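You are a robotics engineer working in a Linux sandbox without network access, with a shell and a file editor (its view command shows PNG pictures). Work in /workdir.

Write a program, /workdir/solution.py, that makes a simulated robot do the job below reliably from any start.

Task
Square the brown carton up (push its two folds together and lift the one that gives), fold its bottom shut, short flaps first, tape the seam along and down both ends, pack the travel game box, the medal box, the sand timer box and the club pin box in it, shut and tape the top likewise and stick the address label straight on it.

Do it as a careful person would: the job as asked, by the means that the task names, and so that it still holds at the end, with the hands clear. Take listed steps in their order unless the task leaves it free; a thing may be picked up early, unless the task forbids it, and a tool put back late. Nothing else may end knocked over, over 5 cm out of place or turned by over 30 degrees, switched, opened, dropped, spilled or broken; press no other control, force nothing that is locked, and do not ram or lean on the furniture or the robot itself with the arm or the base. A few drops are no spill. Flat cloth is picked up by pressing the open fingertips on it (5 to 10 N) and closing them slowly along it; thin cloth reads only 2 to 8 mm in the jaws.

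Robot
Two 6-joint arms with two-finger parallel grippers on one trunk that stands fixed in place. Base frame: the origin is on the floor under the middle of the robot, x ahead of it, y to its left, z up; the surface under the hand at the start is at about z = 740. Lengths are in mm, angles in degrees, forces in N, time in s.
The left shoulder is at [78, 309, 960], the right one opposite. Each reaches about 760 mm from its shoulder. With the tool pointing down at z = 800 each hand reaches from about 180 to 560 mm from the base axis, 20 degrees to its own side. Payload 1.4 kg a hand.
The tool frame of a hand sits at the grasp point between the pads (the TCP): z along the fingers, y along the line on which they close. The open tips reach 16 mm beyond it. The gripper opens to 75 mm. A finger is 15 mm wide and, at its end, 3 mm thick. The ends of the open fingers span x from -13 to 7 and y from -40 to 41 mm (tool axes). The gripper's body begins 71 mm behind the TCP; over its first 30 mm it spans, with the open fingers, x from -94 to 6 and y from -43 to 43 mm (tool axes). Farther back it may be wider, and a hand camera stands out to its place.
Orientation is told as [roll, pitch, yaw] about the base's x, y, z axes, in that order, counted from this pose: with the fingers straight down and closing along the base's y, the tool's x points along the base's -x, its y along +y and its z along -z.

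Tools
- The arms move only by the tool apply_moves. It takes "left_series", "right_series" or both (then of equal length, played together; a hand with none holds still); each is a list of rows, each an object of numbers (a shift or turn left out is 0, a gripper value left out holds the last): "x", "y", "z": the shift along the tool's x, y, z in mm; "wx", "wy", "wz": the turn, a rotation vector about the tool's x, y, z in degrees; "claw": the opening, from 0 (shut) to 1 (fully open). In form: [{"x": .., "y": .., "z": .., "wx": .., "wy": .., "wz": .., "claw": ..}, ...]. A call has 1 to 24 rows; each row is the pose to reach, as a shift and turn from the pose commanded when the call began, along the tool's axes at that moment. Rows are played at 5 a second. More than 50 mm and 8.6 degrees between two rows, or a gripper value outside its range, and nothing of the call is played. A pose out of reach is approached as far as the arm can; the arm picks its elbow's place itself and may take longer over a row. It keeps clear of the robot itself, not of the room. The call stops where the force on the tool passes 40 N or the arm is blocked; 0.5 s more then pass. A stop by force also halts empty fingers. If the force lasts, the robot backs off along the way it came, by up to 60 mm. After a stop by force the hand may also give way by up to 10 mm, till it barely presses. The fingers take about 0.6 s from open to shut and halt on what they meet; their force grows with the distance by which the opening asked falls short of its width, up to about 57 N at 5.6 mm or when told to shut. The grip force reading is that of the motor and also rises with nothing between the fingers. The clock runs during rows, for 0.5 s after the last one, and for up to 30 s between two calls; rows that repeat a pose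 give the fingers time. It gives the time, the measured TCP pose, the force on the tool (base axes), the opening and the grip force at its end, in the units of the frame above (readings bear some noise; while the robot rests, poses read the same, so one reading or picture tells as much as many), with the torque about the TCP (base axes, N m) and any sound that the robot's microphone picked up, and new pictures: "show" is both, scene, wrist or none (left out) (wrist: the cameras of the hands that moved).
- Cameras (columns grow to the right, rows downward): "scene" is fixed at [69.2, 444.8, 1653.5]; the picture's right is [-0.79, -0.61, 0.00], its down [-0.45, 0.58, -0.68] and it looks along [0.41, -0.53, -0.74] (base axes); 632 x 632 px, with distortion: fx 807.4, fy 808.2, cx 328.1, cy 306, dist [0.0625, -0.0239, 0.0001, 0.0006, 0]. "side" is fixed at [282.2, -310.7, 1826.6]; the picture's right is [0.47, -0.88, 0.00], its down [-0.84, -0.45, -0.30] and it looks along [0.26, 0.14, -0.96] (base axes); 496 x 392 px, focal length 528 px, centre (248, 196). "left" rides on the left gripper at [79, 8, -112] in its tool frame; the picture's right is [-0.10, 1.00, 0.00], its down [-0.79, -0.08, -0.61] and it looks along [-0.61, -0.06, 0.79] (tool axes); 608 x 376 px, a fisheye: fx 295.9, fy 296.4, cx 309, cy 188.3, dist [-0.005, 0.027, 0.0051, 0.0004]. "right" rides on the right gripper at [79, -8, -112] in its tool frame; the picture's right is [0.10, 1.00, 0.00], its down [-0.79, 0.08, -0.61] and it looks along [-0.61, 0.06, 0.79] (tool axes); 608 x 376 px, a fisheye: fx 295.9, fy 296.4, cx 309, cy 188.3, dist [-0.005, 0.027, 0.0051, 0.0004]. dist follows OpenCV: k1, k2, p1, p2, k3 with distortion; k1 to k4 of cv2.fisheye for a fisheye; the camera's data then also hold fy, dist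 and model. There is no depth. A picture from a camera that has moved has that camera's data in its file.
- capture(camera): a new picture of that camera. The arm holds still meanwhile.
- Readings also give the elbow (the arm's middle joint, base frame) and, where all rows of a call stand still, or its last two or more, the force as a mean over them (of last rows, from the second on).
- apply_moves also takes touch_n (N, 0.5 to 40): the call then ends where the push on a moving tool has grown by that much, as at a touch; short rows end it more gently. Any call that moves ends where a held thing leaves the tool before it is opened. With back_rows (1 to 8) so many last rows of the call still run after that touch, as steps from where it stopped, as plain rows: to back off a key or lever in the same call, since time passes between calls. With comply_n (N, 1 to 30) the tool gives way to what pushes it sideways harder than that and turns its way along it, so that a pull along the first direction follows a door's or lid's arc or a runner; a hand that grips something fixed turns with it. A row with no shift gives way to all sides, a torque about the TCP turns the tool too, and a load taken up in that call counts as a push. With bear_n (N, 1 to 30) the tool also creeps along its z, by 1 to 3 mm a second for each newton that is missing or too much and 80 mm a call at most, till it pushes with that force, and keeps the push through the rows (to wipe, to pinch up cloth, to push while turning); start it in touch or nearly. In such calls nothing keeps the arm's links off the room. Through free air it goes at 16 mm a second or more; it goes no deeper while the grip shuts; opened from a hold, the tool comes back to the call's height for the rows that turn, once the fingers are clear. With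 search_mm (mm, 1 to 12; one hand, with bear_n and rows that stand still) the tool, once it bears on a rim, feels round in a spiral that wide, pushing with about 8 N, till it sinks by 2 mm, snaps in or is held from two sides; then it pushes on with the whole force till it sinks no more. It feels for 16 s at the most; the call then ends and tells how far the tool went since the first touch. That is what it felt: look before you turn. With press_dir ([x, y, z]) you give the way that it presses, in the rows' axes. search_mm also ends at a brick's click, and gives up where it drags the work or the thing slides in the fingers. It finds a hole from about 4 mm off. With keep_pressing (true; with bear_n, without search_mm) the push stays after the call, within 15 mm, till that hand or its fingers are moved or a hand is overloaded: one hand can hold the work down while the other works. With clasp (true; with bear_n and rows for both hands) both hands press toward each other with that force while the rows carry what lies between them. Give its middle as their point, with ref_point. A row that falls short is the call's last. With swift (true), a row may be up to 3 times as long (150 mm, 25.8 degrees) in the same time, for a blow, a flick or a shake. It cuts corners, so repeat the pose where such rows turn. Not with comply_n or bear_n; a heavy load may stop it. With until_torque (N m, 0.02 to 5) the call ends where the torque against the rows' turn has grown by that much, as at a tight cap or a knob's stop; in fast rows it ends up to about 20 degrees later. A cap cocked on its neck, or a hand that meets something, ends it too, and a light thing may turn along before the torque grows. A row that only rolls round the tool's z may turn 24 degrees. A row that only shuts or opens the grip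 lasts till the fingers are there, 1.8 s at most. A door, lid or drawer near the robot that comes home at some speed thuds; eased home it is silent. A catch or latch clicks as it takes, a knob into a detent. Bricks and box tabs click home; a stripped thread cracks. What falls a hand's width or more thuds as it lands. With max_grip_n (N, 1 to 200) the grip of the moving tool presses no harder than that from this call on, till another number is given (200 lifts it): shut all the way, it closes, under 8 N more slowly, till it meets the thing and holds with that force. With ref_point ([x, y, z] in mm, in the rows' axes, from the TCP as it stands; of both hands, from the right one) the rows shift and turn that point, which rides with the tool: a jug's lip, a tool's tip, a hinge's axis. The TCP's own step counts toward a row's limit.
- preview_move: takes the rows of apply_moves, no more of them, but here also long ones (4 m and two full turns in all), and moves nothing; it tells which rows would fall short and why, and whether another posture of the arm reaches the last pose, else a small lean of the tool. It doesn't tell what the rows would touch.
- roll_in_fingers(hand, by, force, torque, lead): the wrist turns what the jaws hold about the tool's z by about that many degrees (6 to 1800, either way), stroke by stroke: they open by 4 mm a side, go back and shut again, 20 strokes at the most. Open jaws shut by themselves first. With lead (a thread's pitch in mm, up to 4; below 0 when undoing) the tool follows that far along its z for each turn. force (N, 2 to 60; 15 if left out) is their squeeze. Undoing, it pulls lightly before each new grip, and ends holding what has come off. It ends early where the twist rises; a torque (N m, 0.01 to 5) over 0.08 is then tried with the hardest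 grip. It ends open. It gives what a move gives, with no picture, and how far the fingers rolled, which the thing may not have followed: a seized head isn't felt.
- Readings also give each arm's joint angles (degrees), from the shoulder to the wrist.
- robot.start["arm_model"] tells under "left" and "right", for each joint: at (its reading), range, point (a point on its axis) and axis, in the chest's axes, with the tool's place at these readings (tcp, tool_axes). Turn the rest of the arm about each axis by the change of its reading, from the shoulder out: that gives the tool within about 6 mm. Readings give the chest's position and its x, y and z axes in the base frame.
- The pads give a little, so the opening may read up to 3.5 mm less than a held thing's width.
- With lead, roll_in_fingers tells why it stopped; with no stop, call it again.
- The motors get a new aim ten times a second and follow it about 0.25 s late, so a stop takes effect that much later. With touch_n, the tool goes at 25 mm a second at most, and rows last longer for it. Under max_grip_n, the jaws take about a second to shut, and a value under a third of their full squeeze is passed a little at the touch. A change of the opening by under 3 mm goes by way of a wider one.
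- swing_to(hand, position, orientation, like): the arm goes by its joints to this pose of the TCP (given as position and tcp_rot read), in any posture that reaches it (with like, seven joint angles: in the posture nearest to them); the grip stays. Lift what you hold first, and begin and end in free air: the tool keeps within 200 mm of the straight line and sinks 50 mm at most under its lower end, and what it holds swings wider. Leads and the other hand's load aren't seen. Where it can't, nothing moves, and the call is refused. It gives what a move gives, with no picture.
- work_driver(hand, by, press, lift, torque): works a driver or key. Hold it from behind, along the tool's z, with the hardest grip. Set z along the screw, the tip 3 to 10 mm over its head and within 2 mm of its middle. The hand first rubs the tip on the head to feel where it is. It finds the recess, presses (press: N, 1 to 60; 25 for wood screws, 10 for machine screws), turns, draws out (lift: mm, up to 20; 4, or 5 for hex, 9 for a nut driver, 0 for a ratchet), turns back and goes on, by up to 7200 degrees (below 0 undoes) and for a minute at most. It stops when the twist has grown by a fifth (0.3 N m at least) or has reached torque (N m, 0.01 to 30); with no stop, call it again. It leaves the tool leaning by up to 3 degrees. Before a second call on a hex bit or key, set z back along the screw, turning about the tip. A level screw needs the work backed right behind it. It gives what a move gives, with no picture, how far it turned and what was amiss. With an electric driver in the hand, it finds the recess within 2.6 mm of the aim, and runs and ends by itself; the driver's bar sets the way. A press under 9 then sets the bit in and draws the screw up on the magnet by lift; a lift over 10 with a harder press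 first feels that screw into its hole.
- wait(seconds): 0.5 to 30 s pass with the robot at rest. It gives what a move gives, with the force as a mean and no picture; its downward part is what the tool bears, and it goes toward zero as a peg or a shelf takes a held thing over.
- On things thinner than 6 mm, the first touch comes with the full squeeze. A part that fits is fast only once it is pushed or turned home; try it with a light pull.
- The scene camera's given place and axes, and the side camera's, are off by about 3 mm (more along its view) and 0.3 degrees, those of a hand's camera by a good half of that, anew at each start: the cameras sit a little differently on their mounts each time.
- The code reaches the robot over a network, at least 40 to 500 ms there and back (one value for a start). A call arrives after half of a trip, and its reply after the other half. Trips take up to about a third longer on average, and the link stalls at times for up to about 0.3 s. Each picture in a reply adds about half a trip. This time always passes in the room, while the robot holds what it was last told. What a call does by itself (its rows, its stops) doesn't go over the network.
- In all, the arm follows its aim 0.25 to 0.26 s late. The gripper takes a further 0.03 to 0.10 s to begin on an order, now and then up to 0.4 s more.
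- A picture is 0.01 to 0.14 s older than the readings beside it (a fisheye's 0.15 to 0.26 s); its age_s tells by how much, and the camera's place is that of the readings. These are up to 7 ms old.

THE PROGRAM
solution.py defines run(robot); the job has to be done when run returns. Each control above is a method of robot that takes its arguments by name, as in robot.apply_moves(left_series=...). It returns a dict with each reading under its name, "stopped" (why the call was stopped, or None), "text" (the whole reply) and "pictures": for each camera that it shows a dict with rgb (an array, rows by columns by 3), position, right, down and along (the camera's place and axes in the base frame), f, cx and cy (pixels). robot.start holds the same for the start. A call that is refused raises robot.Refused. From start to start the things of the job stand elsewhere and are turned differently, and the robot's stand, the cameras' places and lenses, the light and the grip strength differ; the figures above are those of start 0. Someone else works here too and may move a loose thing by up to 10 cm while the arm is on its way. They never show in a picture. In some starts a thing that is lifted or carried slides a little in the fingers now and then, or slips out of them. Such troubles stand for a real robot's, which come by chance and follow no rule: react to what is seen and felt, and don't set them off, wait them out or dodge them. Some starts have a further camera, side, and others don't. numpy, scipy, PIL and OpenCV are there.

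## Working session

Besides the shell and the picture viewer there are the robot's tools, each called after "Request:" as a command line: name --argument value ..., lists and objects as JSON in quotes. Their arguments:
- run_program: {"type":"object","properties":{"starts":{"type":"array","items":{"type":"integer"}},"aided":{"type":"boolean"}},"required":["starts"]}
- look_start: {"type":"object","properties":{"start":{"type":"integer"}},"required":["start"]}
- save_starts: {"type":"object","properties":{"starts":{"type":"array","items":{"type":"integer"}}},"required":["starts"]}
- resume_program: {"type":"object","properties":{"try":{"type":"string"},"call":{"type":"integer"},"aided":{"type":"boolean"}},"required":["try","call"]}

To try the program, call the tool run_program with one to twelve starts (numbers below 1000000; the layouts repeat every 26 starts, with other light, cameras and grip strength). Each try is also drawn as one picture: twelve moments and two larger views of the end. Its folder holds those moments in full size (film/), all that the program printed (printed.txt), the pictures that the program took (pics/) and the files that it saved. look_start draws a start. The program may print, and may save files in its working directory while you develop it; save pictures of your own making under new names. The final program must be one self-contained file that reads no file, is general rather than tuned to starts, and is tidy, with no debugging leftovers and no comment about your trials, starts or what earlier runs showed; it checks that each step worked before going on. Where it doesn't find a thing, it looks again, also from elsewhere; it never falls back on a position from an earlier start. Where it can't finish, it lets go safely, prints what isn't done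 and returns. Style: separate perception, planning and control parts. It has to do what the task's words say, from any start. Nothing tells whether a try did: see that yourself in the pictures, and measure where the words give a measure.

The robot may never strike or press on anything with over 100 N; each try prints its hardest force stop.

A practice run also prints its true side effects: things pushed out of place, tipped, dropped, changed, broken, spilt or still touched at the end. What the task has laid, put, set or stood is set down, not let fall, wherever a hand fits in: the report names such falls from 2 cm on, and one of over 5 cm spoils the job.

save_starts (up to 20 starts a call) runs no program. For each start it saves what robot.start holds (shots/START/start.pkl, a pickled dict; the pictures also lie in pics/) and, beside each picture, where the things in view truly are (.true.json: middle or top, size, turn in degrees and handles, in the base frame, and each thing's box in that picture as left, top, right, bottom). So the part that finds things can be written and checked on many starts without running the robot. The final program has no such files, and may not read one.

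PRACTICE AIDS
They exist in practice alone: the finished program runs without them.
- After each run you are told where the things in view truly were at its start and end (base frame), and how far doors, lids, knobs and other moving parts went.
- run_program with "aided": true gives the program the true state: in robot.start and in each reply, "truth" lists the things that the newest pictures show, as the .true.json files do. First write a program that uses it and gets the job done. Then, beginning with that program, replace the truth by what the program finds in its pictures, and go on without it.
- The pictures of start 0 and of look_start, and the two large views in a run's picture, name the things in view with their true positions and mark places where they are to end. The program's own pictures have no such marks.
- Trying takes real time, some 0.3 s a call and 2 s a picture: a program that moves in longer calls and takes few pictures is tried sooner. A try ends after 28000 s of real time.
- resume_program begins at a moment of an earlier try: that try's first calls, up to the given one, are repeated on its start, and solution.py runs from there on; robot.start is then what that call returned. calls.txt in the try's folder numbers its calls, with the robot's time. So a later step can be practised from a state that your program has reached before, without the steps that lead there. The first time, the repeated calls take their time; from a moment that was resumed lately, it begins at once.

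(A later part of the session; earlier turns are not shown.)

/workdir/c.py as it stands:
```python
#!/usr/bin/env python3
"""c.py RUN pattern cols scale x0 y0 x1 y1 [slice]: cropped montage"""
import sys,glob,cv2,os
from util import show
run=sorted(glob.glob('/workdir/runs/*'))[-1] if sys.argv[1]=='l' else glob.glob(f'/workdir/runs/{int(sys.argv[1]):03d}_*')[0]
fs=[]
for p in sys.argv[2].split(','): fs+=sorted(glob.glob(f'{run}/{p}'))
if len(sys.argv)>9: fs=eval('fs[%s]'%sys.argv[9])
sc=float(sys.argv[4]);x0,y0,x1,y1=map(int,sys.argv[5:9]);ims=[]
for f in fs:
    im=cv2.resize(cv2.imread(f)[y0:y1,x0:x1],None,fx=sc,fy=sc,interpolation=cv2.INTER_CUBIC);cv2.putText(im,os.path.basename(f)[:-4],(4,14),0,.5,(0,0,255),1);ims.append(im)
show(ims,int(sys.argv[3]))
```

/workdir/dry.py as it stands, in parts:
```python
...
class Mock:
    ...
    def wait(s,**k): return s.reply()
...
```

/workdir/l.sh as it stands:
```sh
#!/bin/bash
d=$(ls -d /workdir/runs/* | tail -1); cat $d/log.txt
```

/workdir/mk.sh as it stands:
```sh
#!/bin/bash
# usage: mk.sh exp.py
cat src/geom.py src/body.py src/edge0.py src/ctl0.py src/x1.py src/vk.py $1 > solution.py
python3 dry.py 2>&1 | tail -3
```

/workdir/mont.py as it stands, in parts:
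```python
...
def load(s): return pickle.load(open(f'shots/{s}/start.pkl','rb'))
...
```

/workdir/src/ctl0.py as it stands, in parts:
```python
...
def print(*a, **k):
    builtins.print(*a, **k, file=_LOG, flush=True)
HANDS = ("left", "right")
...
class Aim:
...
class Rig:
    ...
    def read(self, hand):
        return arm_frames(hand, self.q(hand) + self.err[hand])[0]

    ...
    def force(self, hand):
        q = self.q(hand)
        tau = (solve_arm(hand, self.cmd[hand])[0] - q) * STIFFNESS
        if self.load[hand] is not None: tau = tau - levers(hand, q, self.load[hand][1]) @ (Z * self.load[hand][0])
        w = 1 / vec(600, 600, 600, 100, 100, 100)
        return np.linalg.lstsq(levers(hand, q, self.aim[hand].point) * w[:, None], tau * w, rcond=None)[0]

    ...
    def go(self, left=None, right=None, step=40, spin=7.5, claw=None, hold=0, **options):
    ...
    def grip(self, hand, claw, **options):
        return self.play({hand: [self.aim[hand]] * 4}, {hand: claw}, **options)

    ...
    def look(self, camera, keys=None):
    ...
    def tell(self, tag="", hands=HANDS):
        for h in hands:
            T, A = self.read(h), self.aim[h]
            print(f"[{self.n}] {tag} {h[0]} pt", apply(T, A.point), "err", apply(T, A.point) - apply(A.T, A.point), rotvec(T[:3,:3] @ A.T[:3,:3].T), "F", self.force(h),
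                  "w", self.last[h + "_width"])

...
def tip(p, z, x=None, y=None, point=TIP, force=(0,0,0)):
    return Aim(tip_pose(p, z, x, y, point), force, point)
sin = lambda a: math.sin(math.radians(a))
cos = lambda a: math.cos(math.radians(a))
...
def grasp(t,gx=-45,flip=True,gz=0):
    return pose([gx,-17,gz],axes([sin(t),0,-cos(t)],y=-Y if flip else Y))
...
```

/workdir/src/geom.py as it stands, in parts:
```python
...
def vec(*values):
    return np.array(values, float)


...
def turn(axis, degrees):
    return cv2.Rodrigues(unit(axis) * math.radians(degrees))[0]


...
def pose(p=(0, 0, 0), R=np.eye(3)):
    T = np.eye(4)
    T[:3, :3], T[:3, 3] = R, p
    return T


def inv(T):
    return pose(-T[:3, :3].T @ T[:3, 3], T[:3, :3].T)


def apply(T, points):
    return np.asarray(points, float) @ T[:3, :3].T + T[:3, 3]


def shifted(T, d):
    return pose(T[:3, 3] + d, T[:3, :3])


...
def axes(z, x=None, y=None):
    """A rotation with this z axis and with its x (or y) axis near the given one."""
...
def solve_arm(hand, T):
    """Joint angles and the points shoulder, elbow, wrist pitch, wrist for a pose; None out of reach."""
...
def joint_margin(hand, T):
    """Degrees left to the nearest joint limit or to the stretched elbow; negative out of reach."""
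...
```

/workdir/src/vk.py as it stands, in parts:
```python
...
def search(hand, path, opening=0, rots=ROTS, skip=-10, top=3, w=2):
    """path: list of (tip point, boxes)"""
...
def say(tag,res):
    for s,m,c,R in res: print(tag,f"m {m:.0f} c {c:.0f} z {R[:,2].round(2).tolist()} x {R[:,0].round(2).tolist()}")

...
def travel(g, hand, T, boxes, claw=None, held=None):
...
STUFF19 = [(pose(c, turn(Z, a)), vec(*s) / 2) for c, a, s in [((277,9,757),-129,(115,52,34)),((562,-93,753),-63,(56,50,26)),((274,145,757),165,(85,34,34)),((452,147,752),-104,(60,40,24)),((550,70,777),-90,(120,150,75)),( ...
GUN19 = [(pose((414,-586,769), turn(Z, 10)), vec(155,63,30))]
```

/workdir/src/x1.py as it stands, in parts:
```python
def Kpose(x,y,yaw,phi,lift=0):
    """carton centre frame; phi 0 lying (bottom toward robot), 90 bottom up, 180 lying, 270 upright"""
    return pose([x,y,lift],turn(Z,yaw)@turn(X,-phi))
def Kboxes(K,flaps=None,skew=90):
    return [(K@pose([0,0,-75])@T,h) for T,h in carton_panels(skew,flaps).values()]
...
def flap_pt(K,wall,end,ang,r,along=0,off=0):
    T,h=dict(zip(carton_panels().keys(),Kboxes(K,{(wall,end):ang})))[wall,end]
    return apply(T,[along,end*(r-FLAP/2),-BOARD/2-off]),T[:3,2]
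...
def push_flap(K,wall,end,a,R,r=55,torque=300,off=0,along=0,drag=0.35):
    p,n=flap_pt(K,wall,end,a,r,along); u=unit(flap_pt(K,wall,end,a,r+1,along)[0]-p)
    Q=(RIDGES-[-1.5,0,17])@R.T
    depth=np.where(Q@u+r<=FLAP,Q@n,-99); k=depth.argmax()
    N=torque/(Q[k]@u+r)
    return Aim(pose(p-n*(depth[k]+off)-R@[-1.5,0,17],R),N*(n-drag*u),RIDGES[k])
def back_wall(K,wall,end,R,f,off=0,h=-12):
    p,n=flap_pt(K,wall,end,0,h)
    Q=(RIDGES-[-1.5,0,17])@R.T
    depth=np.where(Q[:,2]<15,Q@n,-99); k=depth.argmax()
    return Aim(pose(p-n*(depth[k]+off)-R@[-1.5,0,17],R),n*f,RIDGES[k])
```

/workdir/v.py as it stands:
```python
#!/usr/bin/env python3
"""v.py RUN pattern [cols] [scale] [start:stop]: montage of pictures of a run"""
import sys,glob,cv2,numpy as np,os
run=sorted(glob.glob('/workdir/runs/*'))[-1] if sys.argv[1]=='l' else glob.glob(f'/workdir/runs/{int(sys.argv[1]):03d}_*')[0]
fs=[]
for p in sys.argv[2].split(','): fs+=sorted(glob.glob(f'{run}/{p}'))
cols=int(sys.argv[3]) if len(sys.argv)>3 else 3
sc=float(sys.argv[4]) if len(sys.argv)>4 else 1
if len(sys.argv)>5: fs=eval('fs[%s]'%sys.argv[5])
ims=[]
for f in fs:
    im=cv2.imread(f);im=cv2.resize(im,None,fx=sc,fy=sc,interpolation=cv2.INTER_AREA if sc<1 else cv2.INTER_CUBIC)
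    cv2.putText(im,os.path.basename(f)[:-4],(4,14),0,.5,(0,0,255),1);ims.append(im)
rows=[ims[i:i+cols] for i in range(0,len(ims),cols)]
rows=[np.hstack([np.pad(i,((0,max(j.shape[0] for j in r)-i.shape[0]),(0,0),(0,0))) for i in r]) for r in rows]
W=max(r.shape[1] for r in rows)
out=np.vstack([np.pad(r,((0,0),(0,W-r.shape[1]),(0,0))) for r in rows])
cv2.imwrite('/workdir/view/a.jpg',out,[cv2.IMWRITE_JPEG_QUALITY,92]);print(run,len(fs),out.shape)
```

```bash
cd /workdir; ./l.sh; ./c.py l 'pics/*side.png' 5 1 100 20 380 300
```

```text
[126] pre l pt [482.2 -97.1 969.4] err [-1.6 -1.2 -7.6] [0.3 0.6 0.2] F [-0.5  1.9  1. ] w 0.0
[126] pre r pt [ 396.5 -189.8  916.9] err [-2.  -1.7 -3.1] [-0.6  1.  -0.6] F [  0.2   0.9 -11.7] w 74.9
[127] on l pt [ 457.1 -111.5  964.3] err [-10.5  -2.1 -13.1] [ 1.   2.3 -0.9] F [-2.  -0.6  0.1] w 0.0
[127] on r pt [ 398.7 -186.8  917.8] err [ 0.3  1.3 -2.2] [0.  0.2 0.1] F [ 0.1  0.6 -9.7] w 74.9
  [128] T: c@[354, -224, 866] yaw -50 tilt 90 z[815, 916]; back bottom=3.5; front bottom=90.3; left bottom=90.0; right bottom=95.7
[129] top 20 l pt [ 426.6 -117.1  938. ] err [-25.9   0.4 -33.7] [ 3.9  6.  -2.3] F [-1.3 -1.3  0. ] w 0.0
[129] top 20 r pt [ 398.6 -187.1  915.6] err [ 0.2  1.  -4.4] [-0.8  0.1  0.6] F [ 0.   1.  -8.2] w 74.6
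  [130] T: c@[337, -246, 866] yaw -42 tilt 90 z[816, 917]; back bottom=3.1; front bottom=90.3; left bottom=90.5; right bottom=95.7
[131] top 45 l pt [ 423.  -116.9  913.3] err [-11.8  15.5 -47.7] [6.8 5.2 0.7] F [-1.8 -1.8  0. ] w 0.0
[131] top 45 r pt [ 396.8 -189.6  913.5] err [-1.6 -1.5 -6.5] [-1.3  0.3  0.5] F [-0.6  0.6 -8.7] w 74.9
  [132] T: c@[335, -248, 866] yaw -42 tilt 90 z[816, 917]; back bottom=1.5; front bottom=90.4; left bottom=91.5; right bottom=95.7
[133] top 70 l pt [ 419.2 -118.1  893. ] err [ -2.8  25.  -47.7] [8.2 3.7 2.1] F [-1.5 -3.2 -1. ] w 0.0
[133] top 70 r pt [ 395.7 -192.1  912.2] err [-2.8 -4.  -7.8] [-1.9  0.7  0.2] F [-0.8  0.8 -9.5] w 74.6
  [134] T: c@[333, -251, 866] yaw -42 tilt 90 z[815, 917]; back bottom=1.5; front bottom=90.4; left bottom=92.3; right bottom=95.7
[135] top 90 l pt [ 425.5 -112.1  861.4] err [ -2.8  32.5 -58.6] [9.9 4.1 3.4] F [-1.5 -1.6 -0.5] w 0.0
[135] top 90 r pt [ 394.7 -192.6  911.5] err [-3.7 -4.5 -8.5] [-2.1  0.9  0.2] F [-1.3  0.4 -9.7] w 74.6
  [136] T: c@[333, -251, 866] yaw -41 tilt 90 z[815, 916]; back bottom=1.5; front bottom=90.4; left bottom=92.5; right bottom=95.7
  [139] T: c@[332, -252, 866] yaw -41 tilt 90 z[815, 916]; back bottom=1.5; front bottom=90.4; left bottom=92.9; right bottom=95.6
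  [142] T: c@[329, -261, 866] yaw -45 tilt 90 z[816, 917]; back bottom=1.4; front bottom=51.5; left bottom=88.7; right bottom=95.6
travel left 3 22
  [144] T: c@[329, -261, 866] yaw -45 tilt 90 z[816, 917]; back bottom=1.4; front bottom=51.5; left bottom=88.7; right bottom=95.6
[145] hold l pt [ 358.8 -103.2  916.1] err [-13.    9.3  -5.9] [ 2.   3.1 -0.4] F [  3.3  -3.4 -10.3] w 74.9
  [146] T: c@[331, -266, 866] yaw -45 tilt 90 z[816, 917]; back bottom=1.4; front bottom=51.5; left bottom=89.8; right bottom=95.6
[147] hold l pt [ 357.2 -103.7  913.3] err [-14.6   8.9  -8.7] [ 1.7  4.1 -0.2] F [  3.2  -2.8 -14.7] w 74.9
  [148] T: c@[331, -266, 866] yaw -45 tilt 90 z[816, 917]; back bottom=1.4; front bottom=51.5; left bottom=90.8; right bottom=95.6
travel right 2 27
  TEXT ['stopped in row 3 (left hand): the force on the tool passed its limit at 40 N (the readings are from after the stop); the commanded pose is now the measured one']
STOP stopped in row 3 (left hand): the force on the tool passed its limit at 40 N (the readings are from after the stop); the commanded pose is now the measured one
```

View /workdir/view/a.jpg

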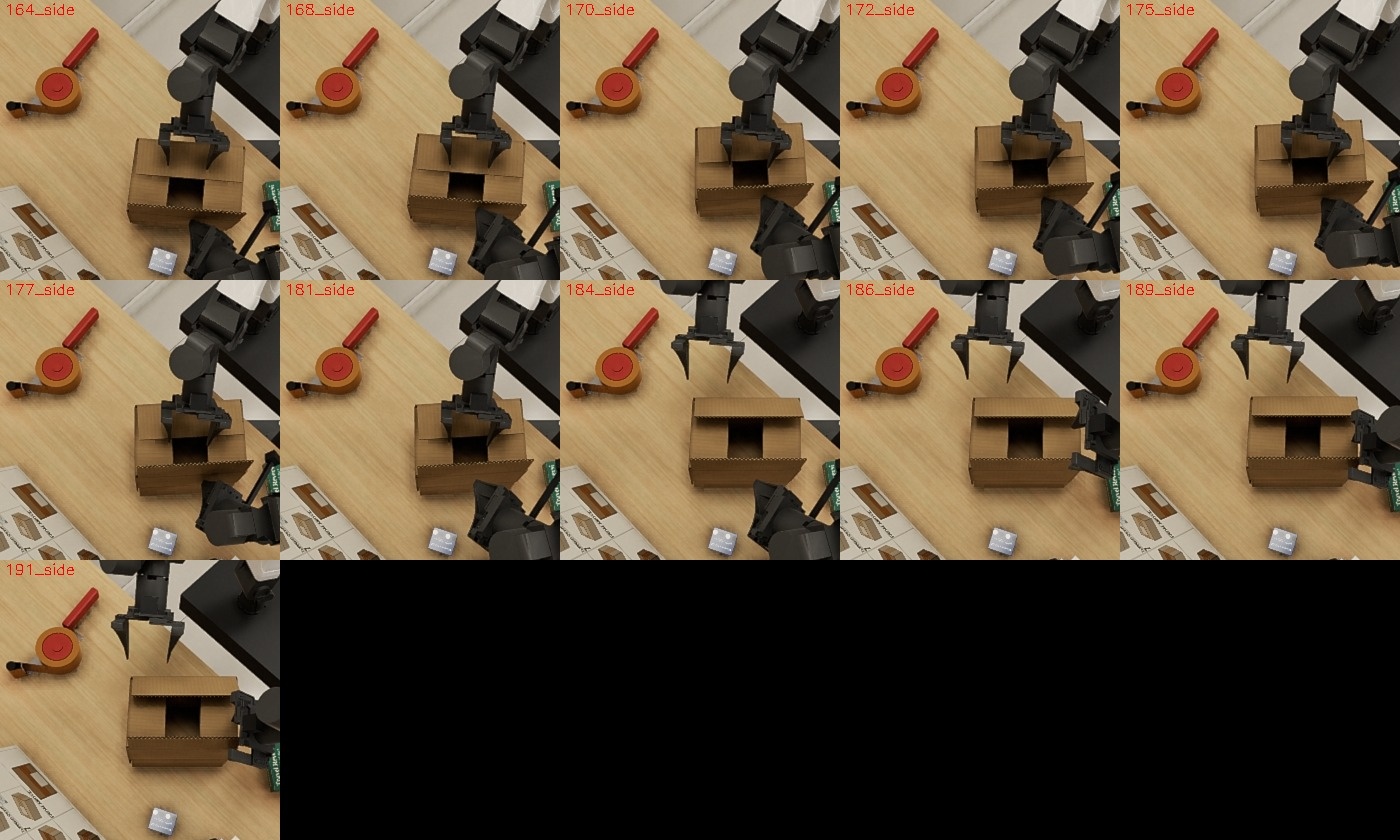

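```bash
cd /workdir; cat > /tmp/a.py <<'EOF'
import sys; sys.path.insert(0,'/workdir')
from util import *
S=pickle.load(open(glob.glob('/workdir/runs/031*')[0]+'/states.pkl','rb'))
for n in [113,115,117,119,121,123,125,126,127,129,131,135,145,147,149,150,151]:
    if n not in S: continue
    c,a,l=S[n]
    print(n,l['time'],*[f"{h[0]} F{np.array(l[h+'_wrist_force'])} M{np.array(l[h+'_torque'])*1000} ff{a[h][1]} dq{(solve_arm(h,c[h])[0]-np.delete(l[h+'_joint angles'],2))}\n" for h in HANDS],end='')
EOF
python3 /tmp/a.py; ./v.py 31 'film/*' 4 0.6
```

```text
113 312.9 l F[ 5.5 -1.5  0.9] M[ 30.  40. -60.] ff[0. 0. 0.] dq[ 0.3  0.4 -0.5  0.5  0.3  0.3]
 r F[-0.3 -0.7  0. ] M[ 10.   0. -30.] ff[0. 0. 0.] dq[-0.  -0.3  0.5 -0.6 -0.4  0.2]
115 316.3 l F[ 2.8  1.4 -0.6] M[-50.   0.  10.] ff[-2.3 -2.  -0. ] dq[ 1.3 -0.2 -0.7  1.5 -2.4 -0. ]
 r F[-5.1  0.2 -3.1] M[ 30. -50.  80.] ff[ 2.9  2.4 -0.8] dq[ 0.3  0.1 -0.2 -2.1 -0.3  0.4]
117 318.5 l F[4.9 2.1 0.1] M[60. 10. 70.] ff[-3.4 -2.9 -0. ] dq[ 1.8 -0.1  0.1  1.6 -3.9  0. ]
 r F[-5.1 -4.3  2.6] M[ 50.  50. 150.] ff[ 4.3  3.6 -3.1] dq[ 0.8  0.9 -0.2 -2.1  0.6  0.4]
119 321.2 l F[ 2.2  3.2 -0.1] M[ 20.   0. -20.] ff[-2.8 -2.4 -0. ] dq[ 1.5 -0.2  0.2  1.1 -3.3  0.1]
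 r F[-5.1 -2.1  5.5] M[-100.  -40.   90.] ff[ 3.5  2.9 -6.2] dq[0.6 1.4 1.1 0.1 1.  0.1]
121 323.8 l F[2.2 0.5 0. ] M[ 20. -10.  20.] ff[-0.9 -0.8 -0. ] dq[ 0.5  0.  -0.2  0.7 -1.6 -0.1]
 r F[-0.6 -2.6  6. ] M[-90. -90.  50.] ff[ 1.2  1.  -7.4] dq[0.2 1.7 1.6 3.9 1.4 0.5]
123 326.2 l F[-0.2 -0.3 -0.4] M[ 30. -10.  70.] ff[0. 0. 0.] dq[ 0.1  0.  -0.4  0.6 -0.6 -0.2]
 r F[-0.1 -0.7  9. ] M[ 20. -70.  30.] ff[-0.8 -0.7 -7.3] dq[0.2 1.8 2.6 6.3 1.7 0.3]
125 327.8 l F[-2.1  0.8  0.1] M[ 10. -40.  10.] ff[0. 0. 0.] dq[-0.2  0.7 -0.8  1.  -0.2 -0.5]
 r F[ 1.3  0.6 12.4] M[100. -10. -10.] ff[  0.   0. -12.] dq[-0.2  2.7  3.5 10.   1.9 -0.2]
126 329.2 l F[-4.1  2.5 -1.9] M[-20. -70. -50.] ff[0. 0. 0.] dq[-0.2 -0.1 -1.3  1.  -0.2 -0.4]
 r F[ 0.   1.3 11.7] M[110. -30. -30.] ff[  0.   0. -12.] dq[-0.2  2.7  3.5 10.   1.9 -0.2]
127 331.6 l F[ 3.2  0.  -0.5] M[ 20. -80.  30.] ff[-3.  -2.5 -1.8] dq[ 0.9  0.  -0.4  1.5 -1.7 -0.1]
 r F[0.4 0.  9.7] M[ 60. -60.  10.] ff[  2.4   2.  -12. ] dq[ 0.1  2.3  2.8  8.6  1.9 -0.1]
129 334.1 l F[ 3.9  0.7 -0.1] M[ 20. -20.   0.] ff[-4.3 -3.6 -4.8] dq[ 1.  -0.4  0.4  0.3 -1.3  0.3]
 r F[0.6 0.3 9.1] M[-200. -200.  -80.] ff[  3.5   2.9 -12. ] dq[-0.   1.9  2.5  7.1  1.2  0.8]
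131 336.8 l F[ 8.1 -0.4  2.5] M[140.  10.  10.] ff[-2.6 -2.2 -6.1] dq[ 1.3 -0.4  0.2  0.4 -1.9 -0. ]
 r F[0.4 0.1 8.8] M[-220. -320.    0.] ff[  2.1   1.8 -12. ] dq[0.  2.2 2.5 8.4 1.5 1.3]
135 342.0 l F[-2.1  3.5  0.1] M[-10.   0. -10.] ff[ 0.   0.  -7.6] dq[ 0.9  0.3 -0.2  0.7 -1.7  0.1]
 r F[-1.3  0.2 10. ] M[-300. -340.  -30.] ff[  0.   0. -12.] dq[-0.1  2.4  3.   9.9  1.7  1.7]
145 383.7 l F[-1.7  2.8  9.3] M[-130.  280. -110.] ff[ 0.  0. -8.] dq[-0.1  3.5  2.1  3.   1.  -0.7]
 r F[ 0.7  1.2 -0.2] M[-40.  10. -60.] ff[0. 0. 0.] dq[-0.3 -0.4 -0.1  0.4 -0.3 -0.4]
147 386.1 l F[-0.3  1.8 15.2] M[-270.  380. -150.] ff[  0.   0. -13.] dq[ 0.   4.9  3.5  7.2  1.5 -1.4]
 r F[-0.5  0.6 -0.5] M[ 0. 20. 10.] ff[0. 0. 0.] dq[-0.3 -0.4 -0.1  0.4 -0.3 -0.4]
149 387.9 l F[-0.6 -0.7  0.1] M[-100.  -20.   50.] ff[  0.   0. -13.] dq[ 0.2  4.5  3.6  9.7  1.6 -1.7]
 r F[ 1.1 -0.3  0.1] M[40.  0. 30.] ff[0. 0. 0.] dq[ 0.   0.  -0.  -0.1  0.   0. ]
/workdir/runs/031_start19 12 (720, 1536, 3)
```

View /workdir/view/a.jpg

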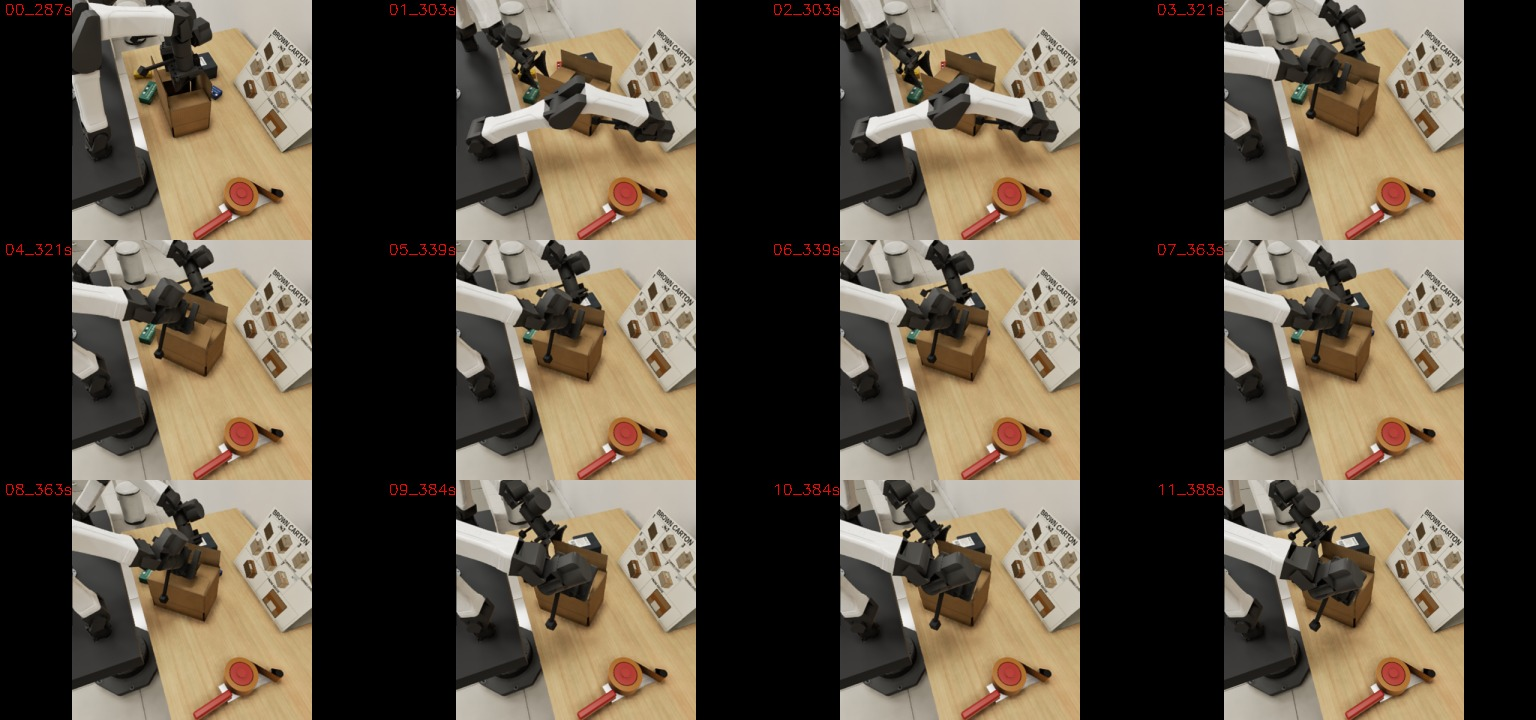

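```bash
cd /workdir; cat > exp/e21.py <<'EOF'
def run(robot):
    g = Rig(robot, state=(30,111))
    KEY=["bottom flap"]
    K=Kpose(420,-170,-50,90,866)
    W={"right":"front","left":"back"}
    d=-K[:3,0]; n=flap_pt(K,"front",-1,0,0)[1]
    O={"right":axes(n*sin(55)-Z*cos(55),y=d),"left":None}
    res=search("left",[(flap_pt(K,"back",-1,a,r,off=o)[0],Kboxes(K,{("left",-1):90,("right",-1):90,("back",-1):a})) for a,r,o in ((0,-12,3),(0,58,3),(0,58,20),(45,58,0),(90,58,0))],top=4); say("far",res); O["left"]=res[0][3]
    def moved(A,h): return Aim(A.T,A.force,A.point*[1,0,1] if h=="right" else A.point)
    def both(P,a,s=1,off=0):
        B="left" if P=="right" else "right"
        A=push_flap(K,W[P],-1,a,O[P],r=60,torque=400*s,off=off,drag=0.2)
        n=flap_pt(K,W[P],-1,0,0)[1]
        return {P:moved(A,P),B:moved(back_wall(K,W[B],-1,O[B],max(0,0.9*A.force@n),off=off,h=-12 if B=="left" else 25),B)}
    def seq(ws,**k): g.go(**{h:[w[h] for w in ws] for h in HANDS},**k)
    w=both("left",0,0,25)
    BX=Kboxes(K,{("left",-1):90,("right",-1):90})+STUFF19+GUN19
    travel(g,"right",w["right"].T,BX,1); travel(g,"left",w["left"].T,BX,0)
    for P in ("left","right"):
        seq([both(P,0,0,18)],hold=1); g.tell("pre")
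        seq([both(P,0,0),both(P,3,0.6)],step=8,hold=1); g.tell("on"); g.look("side",KEY)
        a0=10
        for top in (20,45,70,90):
            seq([both(P,a) for a in range(a0,top+1,5)],step=10,hold=1); g.tell(f"top {top}"); g.look("side",KEY)
            a0=top
        g.wait(10)
        seq([both(P,a,0) for a in range(top,19,-10)]+[both(P,0,0,18)],step=15,hold=1); g.look("side",KEY)
    g.go(right=shifted(g.aim["right"].T,[0,-100,20]))
    BX=Kboxes(K,{("left",-1):90,("right",-1):90,("back",-1):50,("front",-1):50})+STUFF19+GUN19
    Hd=lambda z,f=0: tip(apply(K,[-75,0,0])*[1,1,0]+Z*z,-d*sin(45)-Z*cos(45),y=n,force=(0,0,-f),point=vec(0,0,17))
    if joint_margin("left",Hd(985).T)<3: n=-n
    travel(g,"left",Hd(990).T,BX,1); g.look("side",KEY)
    g.go(left=[Hd(965,1),Hd(950,4),Hd(922,8)],step=8,hold=1); g.tell("hold",["left"]); g.look("side",KEY)
    g.go(left=Hd(922,13),step=8,hold=1); g.tell("hold",["left"]); g.look("side",KEY); g.look("left")
    G=pose([414,-586,769],turn(Z,10))
    H=grasp(30,-55,gz=-3)
    travel(g,"right",shifted(G@H,80*Z),BX,0.7); g.tell("at gun")
    g.go(right=G@H,step=15,hold=2)
    g.grip("right",0); g.tell("shut",["right"])
    g.load["right"]=(4.2,apply(inv(H),[20,0,0]))
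    g.go(right=shifted(G@H,200*Z),step=25)
    g.look("side",KEY+["gun"]); g.look("scene",["gun"]); g.look("right")
EOF
./mk.sh exp/e21.py; python3 - <<'EOF'
import pickle,glob
S=pickle.load(open(glob.glob('/workdir/runs/031*')[0]+'/states.pkl','rb'))
for n in (147,149): print(S[n][2]['text'][:900])
EOF
```

```text
dry ok
time: 386.1
left_position: [345.7, -105.8, 936.5]
left_tcp_rot: [-7.5, -43.4, -43.6]
left_wrist_force: [-0.3, 1.8, 15.2]
left_torque: [-0.27, 0.38, -0.15]
left_width: 74.9
left_gripper_force: 0.1
left_joint angles: [54.1, 21.7, 0.0, 97.1, 17.3, 89.8, 7.6]
left_elbow: [129.0, 204.9, 1205.0]
right_position: [369.1, -334.0, 992.4]
right_tcp_rot: [6.3, -55.1, 32.1]
right_wrist_force: [-0.5, 0.6, -0.5]
right_torque: [0.0, 0.02, 0.01]
right_width: 74.9
right_gripper_force: 0.1
right_joint angles: [-25.6, -12.8, 0.0, 123.6, 38.2, 41.6, -46.8]
right_elbow: [24.9, -283.0, 1217.0]
left joints allow a turn about the tool's z of: [130.0, -110.0]
chest position: [-0.1, 0.1, 959.9]
chest axes: [[1.0, 0.0, 0.0002], [0.0, 1.0, -0.0002], [-0.0002, 0.0002, 1.0]]
time: 387.9
left_position: [351.8, -112.9, 939.5]
left_tcp_rot: [-8.5, -45.5, -42.6]
left_wrist_force: [-0.6, -0.7, 0.1]
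left_torque: [-0.1, -0.02, 0.05]
left_width: 74.9
left_gripper_force: 0.1
left_joint angles: [53.9, 22.1, 0.0, 97.0, 14.8, 89.7, 7.9]
left_elbow: [129.9, 203.9, 1205.0]
right_position: [369.1, -343.4, 987.0]
right_tcp_rot: [17.4, -52.4, 16.5]
right_wrist_force: [1.1, -0.3, 0.1]
right_torque: [0.04, 0.0, 0.03]
right_width: 52.8
right_gripper_force: 0.1
right_joint angles: [-27.6, -10.7, 0.0, 122.8, 38.0, 42.2, -39.2]
right_elbow: [34.0, -287.2, 1219.1]
right joints allow a turn about the tool's z of: [170.0, -80.0]
chest position: [0.1, 0.0, 959.9]
chest axes: [[1.0, 0.0, 0.0], [0.0, 1.0, 0.0], [0.0, 0.0, 1.0]]
stops so far: 1, the hardest at 40 N
stopped in row 3 (left hand): the force on the tool passed its limit at 40 N (the readings are from after the stop); the com
```

Request:
resume_program --try "030_start19" --call 111 --aided true

```text
start 19: the program ran to its end; ended at 399 s after 46 calls; force stops 0; side effects: prize carton left bottom is still touched; prize gun is still touched; prize carton back bottom is still touched; picture: runs/032_start19/film.png
truly, at the start (base frame, mm): brown carton middle [385.0, -185.0, 742.0], turned -90.0 degrees; travel game box middle [277.0, 9.0, 757.0], turned -129.0 degrees; brown carton inside top [340.0, -185.0, 818.0], turned -90.0 degrees; medal box middle [562.0, -93.0, 753.0], turned -63.0 degrees; sand timer box middle [274.0, 145.0, 757.0], turned 165.0 degrees; club pin box middle [452.0, 147.0, 752.0], turned -104.0 degrees; address label middle [526.0, 70.0, 815.0], turned -90.0 degrees; brown carton left bottom flap middle [300.0, -150.0, 748.0], turned to 0.0 degrees (shut 90.0, open 0.0); brown carton front bottom flap middle [296.0, -185.0, 742.0], turned to 0.0 degrees (shut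 90.0, open 0.0); brown carton left wall middle [385.0, -150.0, 748.0], turned to 2.0 degrees (shut 90.0, open 0.0); label feeder middle [561.0, 70.0, 777.0], turned -90.0 degrees; brown carton left top flap middle [470.0, -150.0, 748.0], turned to 0.0 degrees (shut 90.0, open 0.0); brown carton back bottom flap middle [296.0, -335.0, 751.0], turned to 0.0 degrees (shut 90.0, open 0.0); brown carton front top flap middle [474.0, -185.0, 742.0], turned to 0.0 degrees (shut 90.0, open 0.0); brown carton back wall middle [385.0, -335.0, 751.0], turned to 178.0 degrees (shut 90.0, open 0.0); brown carton right bottom flap middle [300.0, -370.0, 744.0], turned to -0.0 degrees (shut 90.0, open 0.0)
truly, at the end (base frame, mm): brown carton middle [340.0, -241.0, 866.0], turned -40.0 degrees; travel game box middle [277.0, 9.0, 757.0], turned -129.0 degrees; brown carton inside top [390.0, -183.0, 911.0], turned -40.0 degrees; medal box middle [562.0, -93.0, 753.0], turned -63.0 degrees; sand timer box middle [274.0, 145.0, 757.0], turned 165.0 degrees; club pin box middle [452.0, 147.0, 752.0], turned -104.0 degrees; address label middle [526.0, 70.0, 815.0], turned -90.0 degrees; brown carton left bottom flap middle [335.0, -138.0, 906.0], turned to 101.5 degrees (shut 90.0, open 0.0); red tape gun middle [413.0, -580.0, 958.0], turned 10.0 degrees; brown carton left wall middle [307.0, -113.0, 866.0], turned to 87.4 degrees (shut 90.0, open 0.0); brown carton back bottom flap middle [444.0, -129.0, 955.0], turned to 0.4 degrees (shut 90.0, open 0.0); brown carton back wall middle [445.0, -129.0, 866.0], turned to 92.6 degrees (shut 90.0, open 0.0); brown carton front bottom flap middle [360.0, -218.0, 940.0], turned to 52.7 degrees (shut 90.0, open 0.0); brown carton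 left top flap middle [307.0, -113.0, 781.0], turned to -0.0 degrees (shut 90.0, open 0.0); brown carton right bottom flap middle [450.0, -232.0, 910.0], turned to 95.4 degrees (shut 90.0, open 0.0); brown carton back top flap middle [444.0, -129.0, 778.0], turned to 0.8 degrees (shut 90.0, open 0.0)
truly, parts that move: brown carton left bottom flap turns from 90 (shut) to 0 (open) degrees: 0 at the start, 0 to 101.5 on the way, 101.5 at the end; brown carton front bottom flap turns from 90 (shut) to 0 (open) degrees: 0 at the start, 0 to 90.3 on the way, 52.7 at the end; brown carton left wall turns from 90 (shut) to 0 (open) degrees: 2 at the start, 2 to 89.2 on the way, 87.4 at the end; brown carton left top flap turns from 90 (shut) to 0 (open) degrees: 0 at the start, 0 to 0 on the way, -0 at the end; brown carton back bottom flap turns from 90 (shut) to 0 (open) degrees: 0 at the start, 0 to 11.5 on the way, 0.4 at the end; brown carton front top flap turns from 90 (shut) to 0 (open) degrees: 0 at the start, 0 to 3.6 on the way, 0.7 at the end; brown carton back wall turns from 90 (shut) to 0 (open) degrees: 178 at the start, 90.8 to 178 on the way, 92.6 at the end; brown carton right bottom flap turns from 90 (shut) to 0 (open) degrees: -0 at the start, -0 to 96.1 on the way, 95.4 at the end
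```

```bash
cd /workdir; ./l.sh; ./c.py l 'pics/*side.png' 6 0.8 100 20 380 300
```

```text
far m 18 c 4 z [0.13, -0.75, -0.64] x [-0.99, -0.1, -0.09]
far m 22 c 4 z [0.13, -0.75, -0.64] x [-0.98, -0.21, 0.04]
far m 26 c 4 z [0.13, -0.75, -0.64] x [-0.93, -0.31, 0.17]
far m 40 c 4 z [0.15, -0.85, -0.5] x [-0.99, -0.13, -0.08]
travel right 3 15
travel left 3 18
[114] pre l pt [ 493.3 -104.7  970.4] err [ 0.4  2.1 -7.9] [0.6 0.8 0.1] F [0.1 0.2 0.8] w 0.0
[114] pre r pt [ 345.1 -232.3  946. ] err [-1.  -0.3 -0. ] [0.  0.2 0.2] F [ 1.1  0.5 -0.8] w 74.9
[115] on l pt [ 472.1 -121.3  970.8] err [-4.5 -0.9 -7.9] [ 0.3  1.2 -0.3] F [-2.8 -0.9 -0.1] w 0.0
[115] on r pt [ 359.4 -219.2  945.7] err [-0.5  1.2 -0.3] [0.1 0.1 0.4] F [2.5 1.8 0.3] w 74.9
  [116] T: c@[361, -220, 866] yaw -50 tilt 90 z[816, 917]; back bottom=6.4; front bottom=2.1; left bottom=87.6; right bottom=95.8
[117] top 20 l pt [ 467.1 -124.2  957.4] err [  4.8   8.3 -20.2] [2.5 1.  1.2] F [-4.8 -3.6 -1. ] w 0.0
[117] top 20 r pt [ 359.7 -219.2  946.2] err [-0.2  1.3  0.2] [0.2 0.  0.5] F [3.7 2.7 0.2] w 74.9
  [118] T: c@[360, -221, 866] yaw -50 tilt 90 z[816, 917]; back bottom=11.5; front bottom=5.1; left bottom=87.6; right bottom=95.8
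[119] top 45 l pt [ 468.7 -117.5  923.1] err [ 25.   26.6 -38.5] [ 6.5 -0.5  4.9] F [-6.2 -4.6 -1. ] w 0.0
[119] top 45 r pt [ 357.8 -220.8  945.4] err [-2.1 -0.3 -0.6] [0.1 0.4 0.2] F [ 4.2  2.9 -1.2] w 74.9
  [120] T: c@[358, -223, 866] yaw -50 tilt 90 z[816, 917]; back bottom=4.8; front bottom=6.7; left bottom=87.6; right bottom=95.8
[121] top 70 l pt [ 469.  -118.7  907. ] err [ 38.3  36.4 -34. ] [ 7.3 -2.3  7.3] F [-5.5 -5.5 -3.1] w 0.0
[121] top 70 r pt [ 356.6 -222.6  944.9] err [-3.3 -2.2 -1.1] [-0.1  0.8 -0.2] F [ 4.   2.6 -2.4] w 74.9
  [122] T: c@[356, -224, 866] yaw -51 tilt 90 z[816, 917]; back bottom=1.5; front bottom=7.1; left bottom=87.6; right bottom=95.7
[123] top 90 l pt [ 469.5 -119.   887.1] err [ 43.4  39.9 -32.9] [ 7.7 -2.9  8.2] F [-4.2 -5.  -3.2] w 0.0
[123] top 90 r pt [ 355.9 -222.6  944.2] err [-4.  -2.1 -1.8] [-0.1  1.1 -0.3] F [ 3.4  2.2 -2.3] w 74.9
  [124] T: c@[356, -224, 866] yaw -51 tilt 90 z[816, 917]; back bottom=1.4; front bottom=5.4; left bottom=87.6; right bottom=95.7
  [127] T: c@[384, -202, 866] yaw -52 tilt 84 z[815, 916]; back bottom=1.4; front bottom=1.4; left bottom=87.5; right bottom=95.6
[128] pre l pt [ 493.4 -106.1  902.6] err [ 0.5  0.7 -3.7] [0.5 0.4 0.6] F [-0.4  0.5  0.6] w 0.0
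[128] pre r pt [ 345.9 -233.1  978.5] err [-0.2 -1.1 -2.5] [-0.1  0.3 -0.1] F [-0.8 -0.5  0.9] w 74.9
[129] on l pt [ 476.  -119.3  903.1] err [-3.1 -1.  -3.2] [ 0.1  0.8 -0.3] F [-2.2 -1.5  0.4] w 0.0
[129] on r pt [ 362.6 -217.8  980.5] err [ 0.1  0.5 -0.8] [0.2 0.1 0.3] F [ 2.2  1.7 -0.4] w 74.9
  [130] T: c@[360, -222, 867] yaw -51 tilt 90 z[816, 918]; back bottom=1.4; front bottom=5.3; left bottom=87.5; right bottom=95.5
[131] top 20 l pt [ 475.7 -119.3  902.7] err [-3.5 -1.  -3.6] [ 0.   0.7 -0.5] F [-3.4 -2.4  0.4] w 0.0
[131] top 20 r pt [ 375.2 -207.4  977. ] err [-1.9 -1.4 -2.1] [-0.1  0.4  0.2] F [ 4.9  3.8 -3.6] w 74.9
  [132] T: c@[362, -221, 867] yaw -51 tilt 90 z[816, 917]; back bottom=1.4; front bottom=19.6; left bottom=87.7; right bottom=95.5
[133] top 45 l pt [ 477.5 -118.6  902.9] err [-1.6 -0.3 -3.4] [-0.   0.3 -0.1] F [-3.  -1.4  0.4] w 0.0
[133] top 45 r pt [ 386.5 -197.8  954.7] err [-3.7 -2.8 -2.9] [-0.5  1.1 -0.2] F [ 5.1  4.3 -7.4] w 74.6
  [134] T: c@[362, -220, 866] yaw -51 tilt 90 z[816, 917]; back bottom=1.4; front bottom=43.6; left bottom=88.4; right bottom=95.5
[135] top 70 l pt [ 479.1 -117.5  904.8] err [-0.   0.8 -1.6] [0.2 0.2 0.1] F [-0.8 -0.7  0.2] w 0.0
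[135] top 70 r pt [ 396.7 -189.6  932.8] err [-4.9 -4.2 -6. ] [-0.9  1.6 -0.4] F [ 2.3  2.3 -7.7] w 74.6
  [136] T: c@[362, -220, 866] yaw -51 tilt 90 z[816, 917]; back bottom=1.4; front bottom=74.5; left bottom=89.3; right bottom=95.5
[137] top 90 l pt [ 480.9 -117.   904.7] err [ 1.8  1.3 -1.6] [0.3 0.1 0.4] F [-0.2 -0.2  0.2] w 0.0
[137] top 90 r pt [ 404.5 -185.   919.2] err [-1.6 -3.3 -0.8] [-0.4  0.7 -0.6] F [ 1.   1.1 -8.8] w 74.9
  [138] T: c@[362, -220, 866] yaw -51 tilt 90 z[816, 917]; back bottom=1.3; front bottom=90.3; left bottom=90.0; right bottom=95.5
  [141] T: c@[362, -220, 866] yaw -51 tilt 90 z[816, 917]; back bottom=1.3; front bottom=53.1; left bottom=88.7; right bottom=95.5
travel left 3 10
  [144] T: c@[339, -240, 866] yaw -40 tilt 90 z[816, 917]; back bottom=1.3; front bottom=52.7; left bottom=88.7; right bottom=95.4
[145] hold l pt [ 364.2 -101.5  915.3] err [-7.6 11.  -6.7] [3.  1.6 0.2] F [ 1.9 -3.4 -9.5] w 74.9
  [146] T: c@[340, -241, 866] yaw -40 tilt 90 z[816, 917]; back bottom=1.0; front bottom=52.7; left bottom=95.6; right bottom=95.4
[147] hold l pt [363.7 -98.7 912. ] err [ -8.1  13.8 -10. ] [3.7 1.5 0.4] F [  1.4  -3.4 -14.2] w 74.9
  [148] T: c@[340, -241, 866] yaw -40 tilt 90 z[816, 917]; back bottom=0.4; front bottom=52.7; left bottom=100.6; right bottom=95.4
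travel right 2 27
[151] at gun l pt [363.7 -98.7 912. ] err [ -8.1  13.8 -10. ] [3.7 1.5 0.4] F [  1.4  -3.4 -14.2] w 74.9
[151] at gun r pt [ 371.7 -608.8  833.9] err [1.1 2.1 1.8] [ 0.  -0.1  0.2] F [ 0.1 -0.2 -0.3] w 52.8
[153] shut r pt [ 373.4 -615.6  759.1] err [ 2.7 -4.7  7. ] [-0.8 -0.5 -0.3] F [ 1.3  0.3 -1.7] w 21.8
  [155] T: c@[340, -241, 866] yaw -40 tilt 90 z[816, 917]; back bottom=0.4; front bottom=52.7; left bottom=101.4; right bottom=95.4; red tape gun@[413, -580, 958] yaw 10 tilt 1 z[927, 989]
  [156] T: c@[340, -241, 866] yaw -40 tilt 90 z[816, 917]; red tape gun@[413, -580, 958] yaw 10 tilt 1 z[927, 989]
```

```bash
cd /workdir
cat > exp/e22.py <<'EOF'
def run(robot):
    g = Rig(robot, state=(32,113))
    KEY=["bottom flap"]
    K=Kpose(420,-170,-50,90,866)
    W={"right":"front","left":"back"}
    d=-K[:3,0]; n=flap_pt(K,"front",-1,0,0)[1]
    O={h:g.aim[h].T[:3,:3] for h in HANDS}
    def moved(A,h): return Aim(A.T,A.force,A.point*[1,0,1] if h=="right" else A.point)
    def both(P,a,s=1,off=0):
        B="left" if P=="right" else "right"
        A=push_flap(K,W[P],-1,a,O[P],r=61,torque=430*s,off=off,drag=0.0)
        n=flap_pt(K,W[P],-1,0,0)[1]
        return {P:moved(A,P),B:moved(back_wall(K,W[B],-1,O[B],max(0,0.9*A.force@n),off=off,h=-12 if B=="left" else 25),B)}
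    def seq(ws,**k): g.go(**{h:[w[h] for w in ws] for h in HANDS},**k)
    bias={h:np.zeros(3) for h in HANDS}
    def servo(w,gain=0.7):
        seq([{h:Aim(shifted(A.T,bias[h]),A.force,A.point) for h,A in w.items()}],step=8)
        e={h:apply(A.T,A.point)-apply(g.read(h),A.point) for h,A in w.items()}
        for h in w: bias[h]+=gain*e[h]
        print(g.n,*[f"{h[0]} e{e[h]} F{g.force(h)}" for h in HANDS])
        return e
    for P in ("left","right"):
        for h in HANDS: bias[h][:]=0
        servo(both(P,0,0,18)); servo(both(P,0,0,4))
        servo(both(P,3,0.5)); 
        a=8
        for i in range(20):
            e=servo(both(P,a,min(1,0.5+a/30)))[P]
            lag=e@flap_pt(K,W[P],-1,a,0)[1]
            if i%3==0: g.look("side",KEY)
            if a>=90: break
            if lag<6: a=min(90,a+(7 if a<20 else 11))
        g.wait(10); g.look("side",KEY)
        seq([both(P,a,0) for a in range(90,19,-10)]+[both(P,0,0,18)],step=15,hold=1); g.look("side",KEY)
    g.go(right=shifted(g.aim["right"].T,[0,-100,20]),left=shifted(g.aim["left"].T,[30,30,60]))
    BX=Kboxes(K,{("left",-1):90,("right",-1):90,("back",-1):50,("front",-1):50})+STUFF19+GUN19
    Hd=lambda z,f=0: tip(apply(K,[-75,0,0])*[1,1,0]+Z*z,-d*sin(45)-Z*cos(45),y=n,force=(0,0,-f),point=vec(0,0,17))
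    if joint_margin("left",Hd(985).T)<3: n=-n
    travel(g,"left",Hd(990).T,BX,1); g.look("side",KEY)
    g.go(left=[Hd(965,1),Hd(950,4),Hd(922,8)],step=8,hold=1); g.tell("hold",["left"]); g.look("side",KEY)
    g.go(left=Hd(922,13),step=8,hold=1); g.tell("hold",["left"]); g.look("side",KEY); g.look("left")
    G=pose([414,-586,769],turn(Z,10))
    H=grasp(30,-55,gz=-3)
    travel(g,"right",shifted(G@H,80*Z),BX,0.7); g.tell("at gun")
    g.go(right=G@H,step=15,hold=2)
    g.grip("right",0); g.tell("shut",["right"])
    g.load["right"]=(4.2,apply(inv(H),[20,0,0]))
    g.go(right=shifted(G@H,200*Z),step=25)
    g.look("side",KEY+["gun"]); g.look("scene",["gun"]); g.look("right")
EOF
./mk.sh exp/e22.py
```

```text
    if s is None: raise RuntimeError(f"out of reach {hand} {T[:3,3]} {rot_to_rpy(T)}")
                  ^^^^^^^^^^^^^^^^^^^^^^^^^^^^^^^^^^^^^^^^^^^^^^^^^^^^^^^^^^^^^^^^^^^^
RuntimeError: out of reach left [ 611.2 -252.3 1017.8] [-49.8  -4.9   5.8]
```

Request:
resume_program --try "032_start19" --call 113 --aided true

```text
start 19: the program ran to its end; ended at 409 s after 58 calls; force stops 0; side effects: prize carton back bottom is still touched; prize carton front bottom is still touched; prize gun is still touched; picture: runs/033_start19/film.png
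truly, at the start (base frame, mm): brown carton middle [385.0, -185.0, 742.0], turned -90.0 degrees; travel game box middle [277.0, 9.0, 757.0], turned -129.0 degrees; brown carton inside top [340.0, -185.0, 818.0], turned -90.0 degrees; medal box middle [562.0, -93.0, 753.0], turned -63.0 degrees; sand timer box middle [274.0, 145.0, 757.0], turned 165.0 degrees; club pin box middle [452.0, 147.0, 752.0], turned -104.0 degrees; address label middle [526.0, 70.0, 815.0], turned -90.0 degrees; brown carton left bottom flap middle [300.0, -150.0, 748.0], turned to 0.0 degrees (shut 90.0, open 0.0); brown carton front bottom flap middle [296.0, -185.0, 742.0], turned to 0.0 degrees (shut 90.0, open 0.0); brown carton left wall middle [385.0, -150.0, 748.0], turned to 2.0 degrees (shut 90.0, open 0.0); label feeder middle [561.0, 70.0, 777.0], turned -90.0 degrees; brown carton left top flap middle [470.0, -150.0, 748.0], turned to 0.0 degrees (shut 90.0, open 0.0); brown carton back bottom flap middle [296.0, -335.0, 751.0], turned to 0.0 degrees (shut 90.0, open 0.0); brown carton front top flap middle [474.0, -185.0, 742.0], turned to 0.0 degrees (shut 90.0, open 0.0); brown carton back wall middle [385.0, -335.0, 751.0], turned to 178.0 degrees (shut 90.0, open 0.0); brown carton right bottom flap middle [300.0, -370.0, 744.0], turned to -0.0 degrees (shut 90.0, open 0.0)
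truly, at the end (base frame, mm): brown carton middle [360.0, -222.0, 866.0], turned -50.0 degrees; travel game box middle [277.0, 9.0, 757.0], turned -129.0 degrees; brown carton inside top [419.0, -173.0, 911.0], turned -50.0 degrees; medal box middle [562.0, -93.0, 753.0], turned -63.0 degrees; sand timer box middle [274.0, 145.0, 757.0], turned 165.0 degrees; club pin box middle [452.0, 147.0, 752.0], turned -104.0 degrees; address label middle [526.0, 70.0, 815.0], turned -90.0 degrees; brown carton left bottom flap middle [373.0, -120.0, 913.0], turned to 90.0 degrees (shut 90.0, open 0.0); brown carton left wall middle [350.0, -89.0, 866.0], turned to 87.4 degrees (shut 90.0, open 0.0); red tape gun middle [413.0, -583.0, 950.0], turned 10.0 degrees; brown carton front bottom flap middle [390.0, -197.0, 917.0], turned to 90.3 degrees (shut 90.0, open 0.0); brown carton back bottom flap middle [453.0, -153.0, 917.0], turned to 89.9 degrees (shut 90.0, open 0.0); brown carton back wall middle [483.0, -129.0, 866.0], turned to 92.6 degrees (shut 90.0, open 0.0); brown carton left top flap middle [350.0, -89.0, 781.0], turned to -0.0 degrees (shut 90.0, open 0.0); brown carton right bottom flap middle [470.0, -231.0, 909.0], turned to 95.7 degrees (shut 90.0, open 0.0); brown carton back top flap middle [482.0, -130.0, 778.0], turned to 1.2 degrees (shut 90.0, open 0.0)
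truly, parts that move: brown carton left bottom flap turns from 90 (shut) to 0 (open) degrees: 0 at the start, 0 to 90 on the way, 90 at the end; brown carton front bottom flap turns from 90 (shut) to 0 (open) degrees: 0 at the start, 0 to 90.3 on the way, 90.3 at the end; brown carton left wall turns from 90 (shut) to 0 (open) degrees: 2 at the start, 2 to 87.7 on the way, 87.4 at the end; brown carton left top flap turns from 90 (shut) to 0 (open) degrees: 0 at the start, 0 to 0 on the way, -0 at the end; brown carton back bottom flap turns from 90 (shut) to 0 (open) degrees: 0 at the start, 0 to 89.9 on the way, 89.9 at the end; brown carton front top flap turns from 90 (shut) to 0 (open) degrees: 0 at the start, 0 to 2.8 on the way, 1.1 at the end; brown carton back wall turns from 90 (shut) to 0 (open) degrees: 178 at the start, 92.3 to 178 on the way, 92.6 at the end; brown carton right bottom flap turns from 90 (shut) to 0 (open) degrees: -0 at the start, -0 to 95.8 on the way, 95.7 at the end
```

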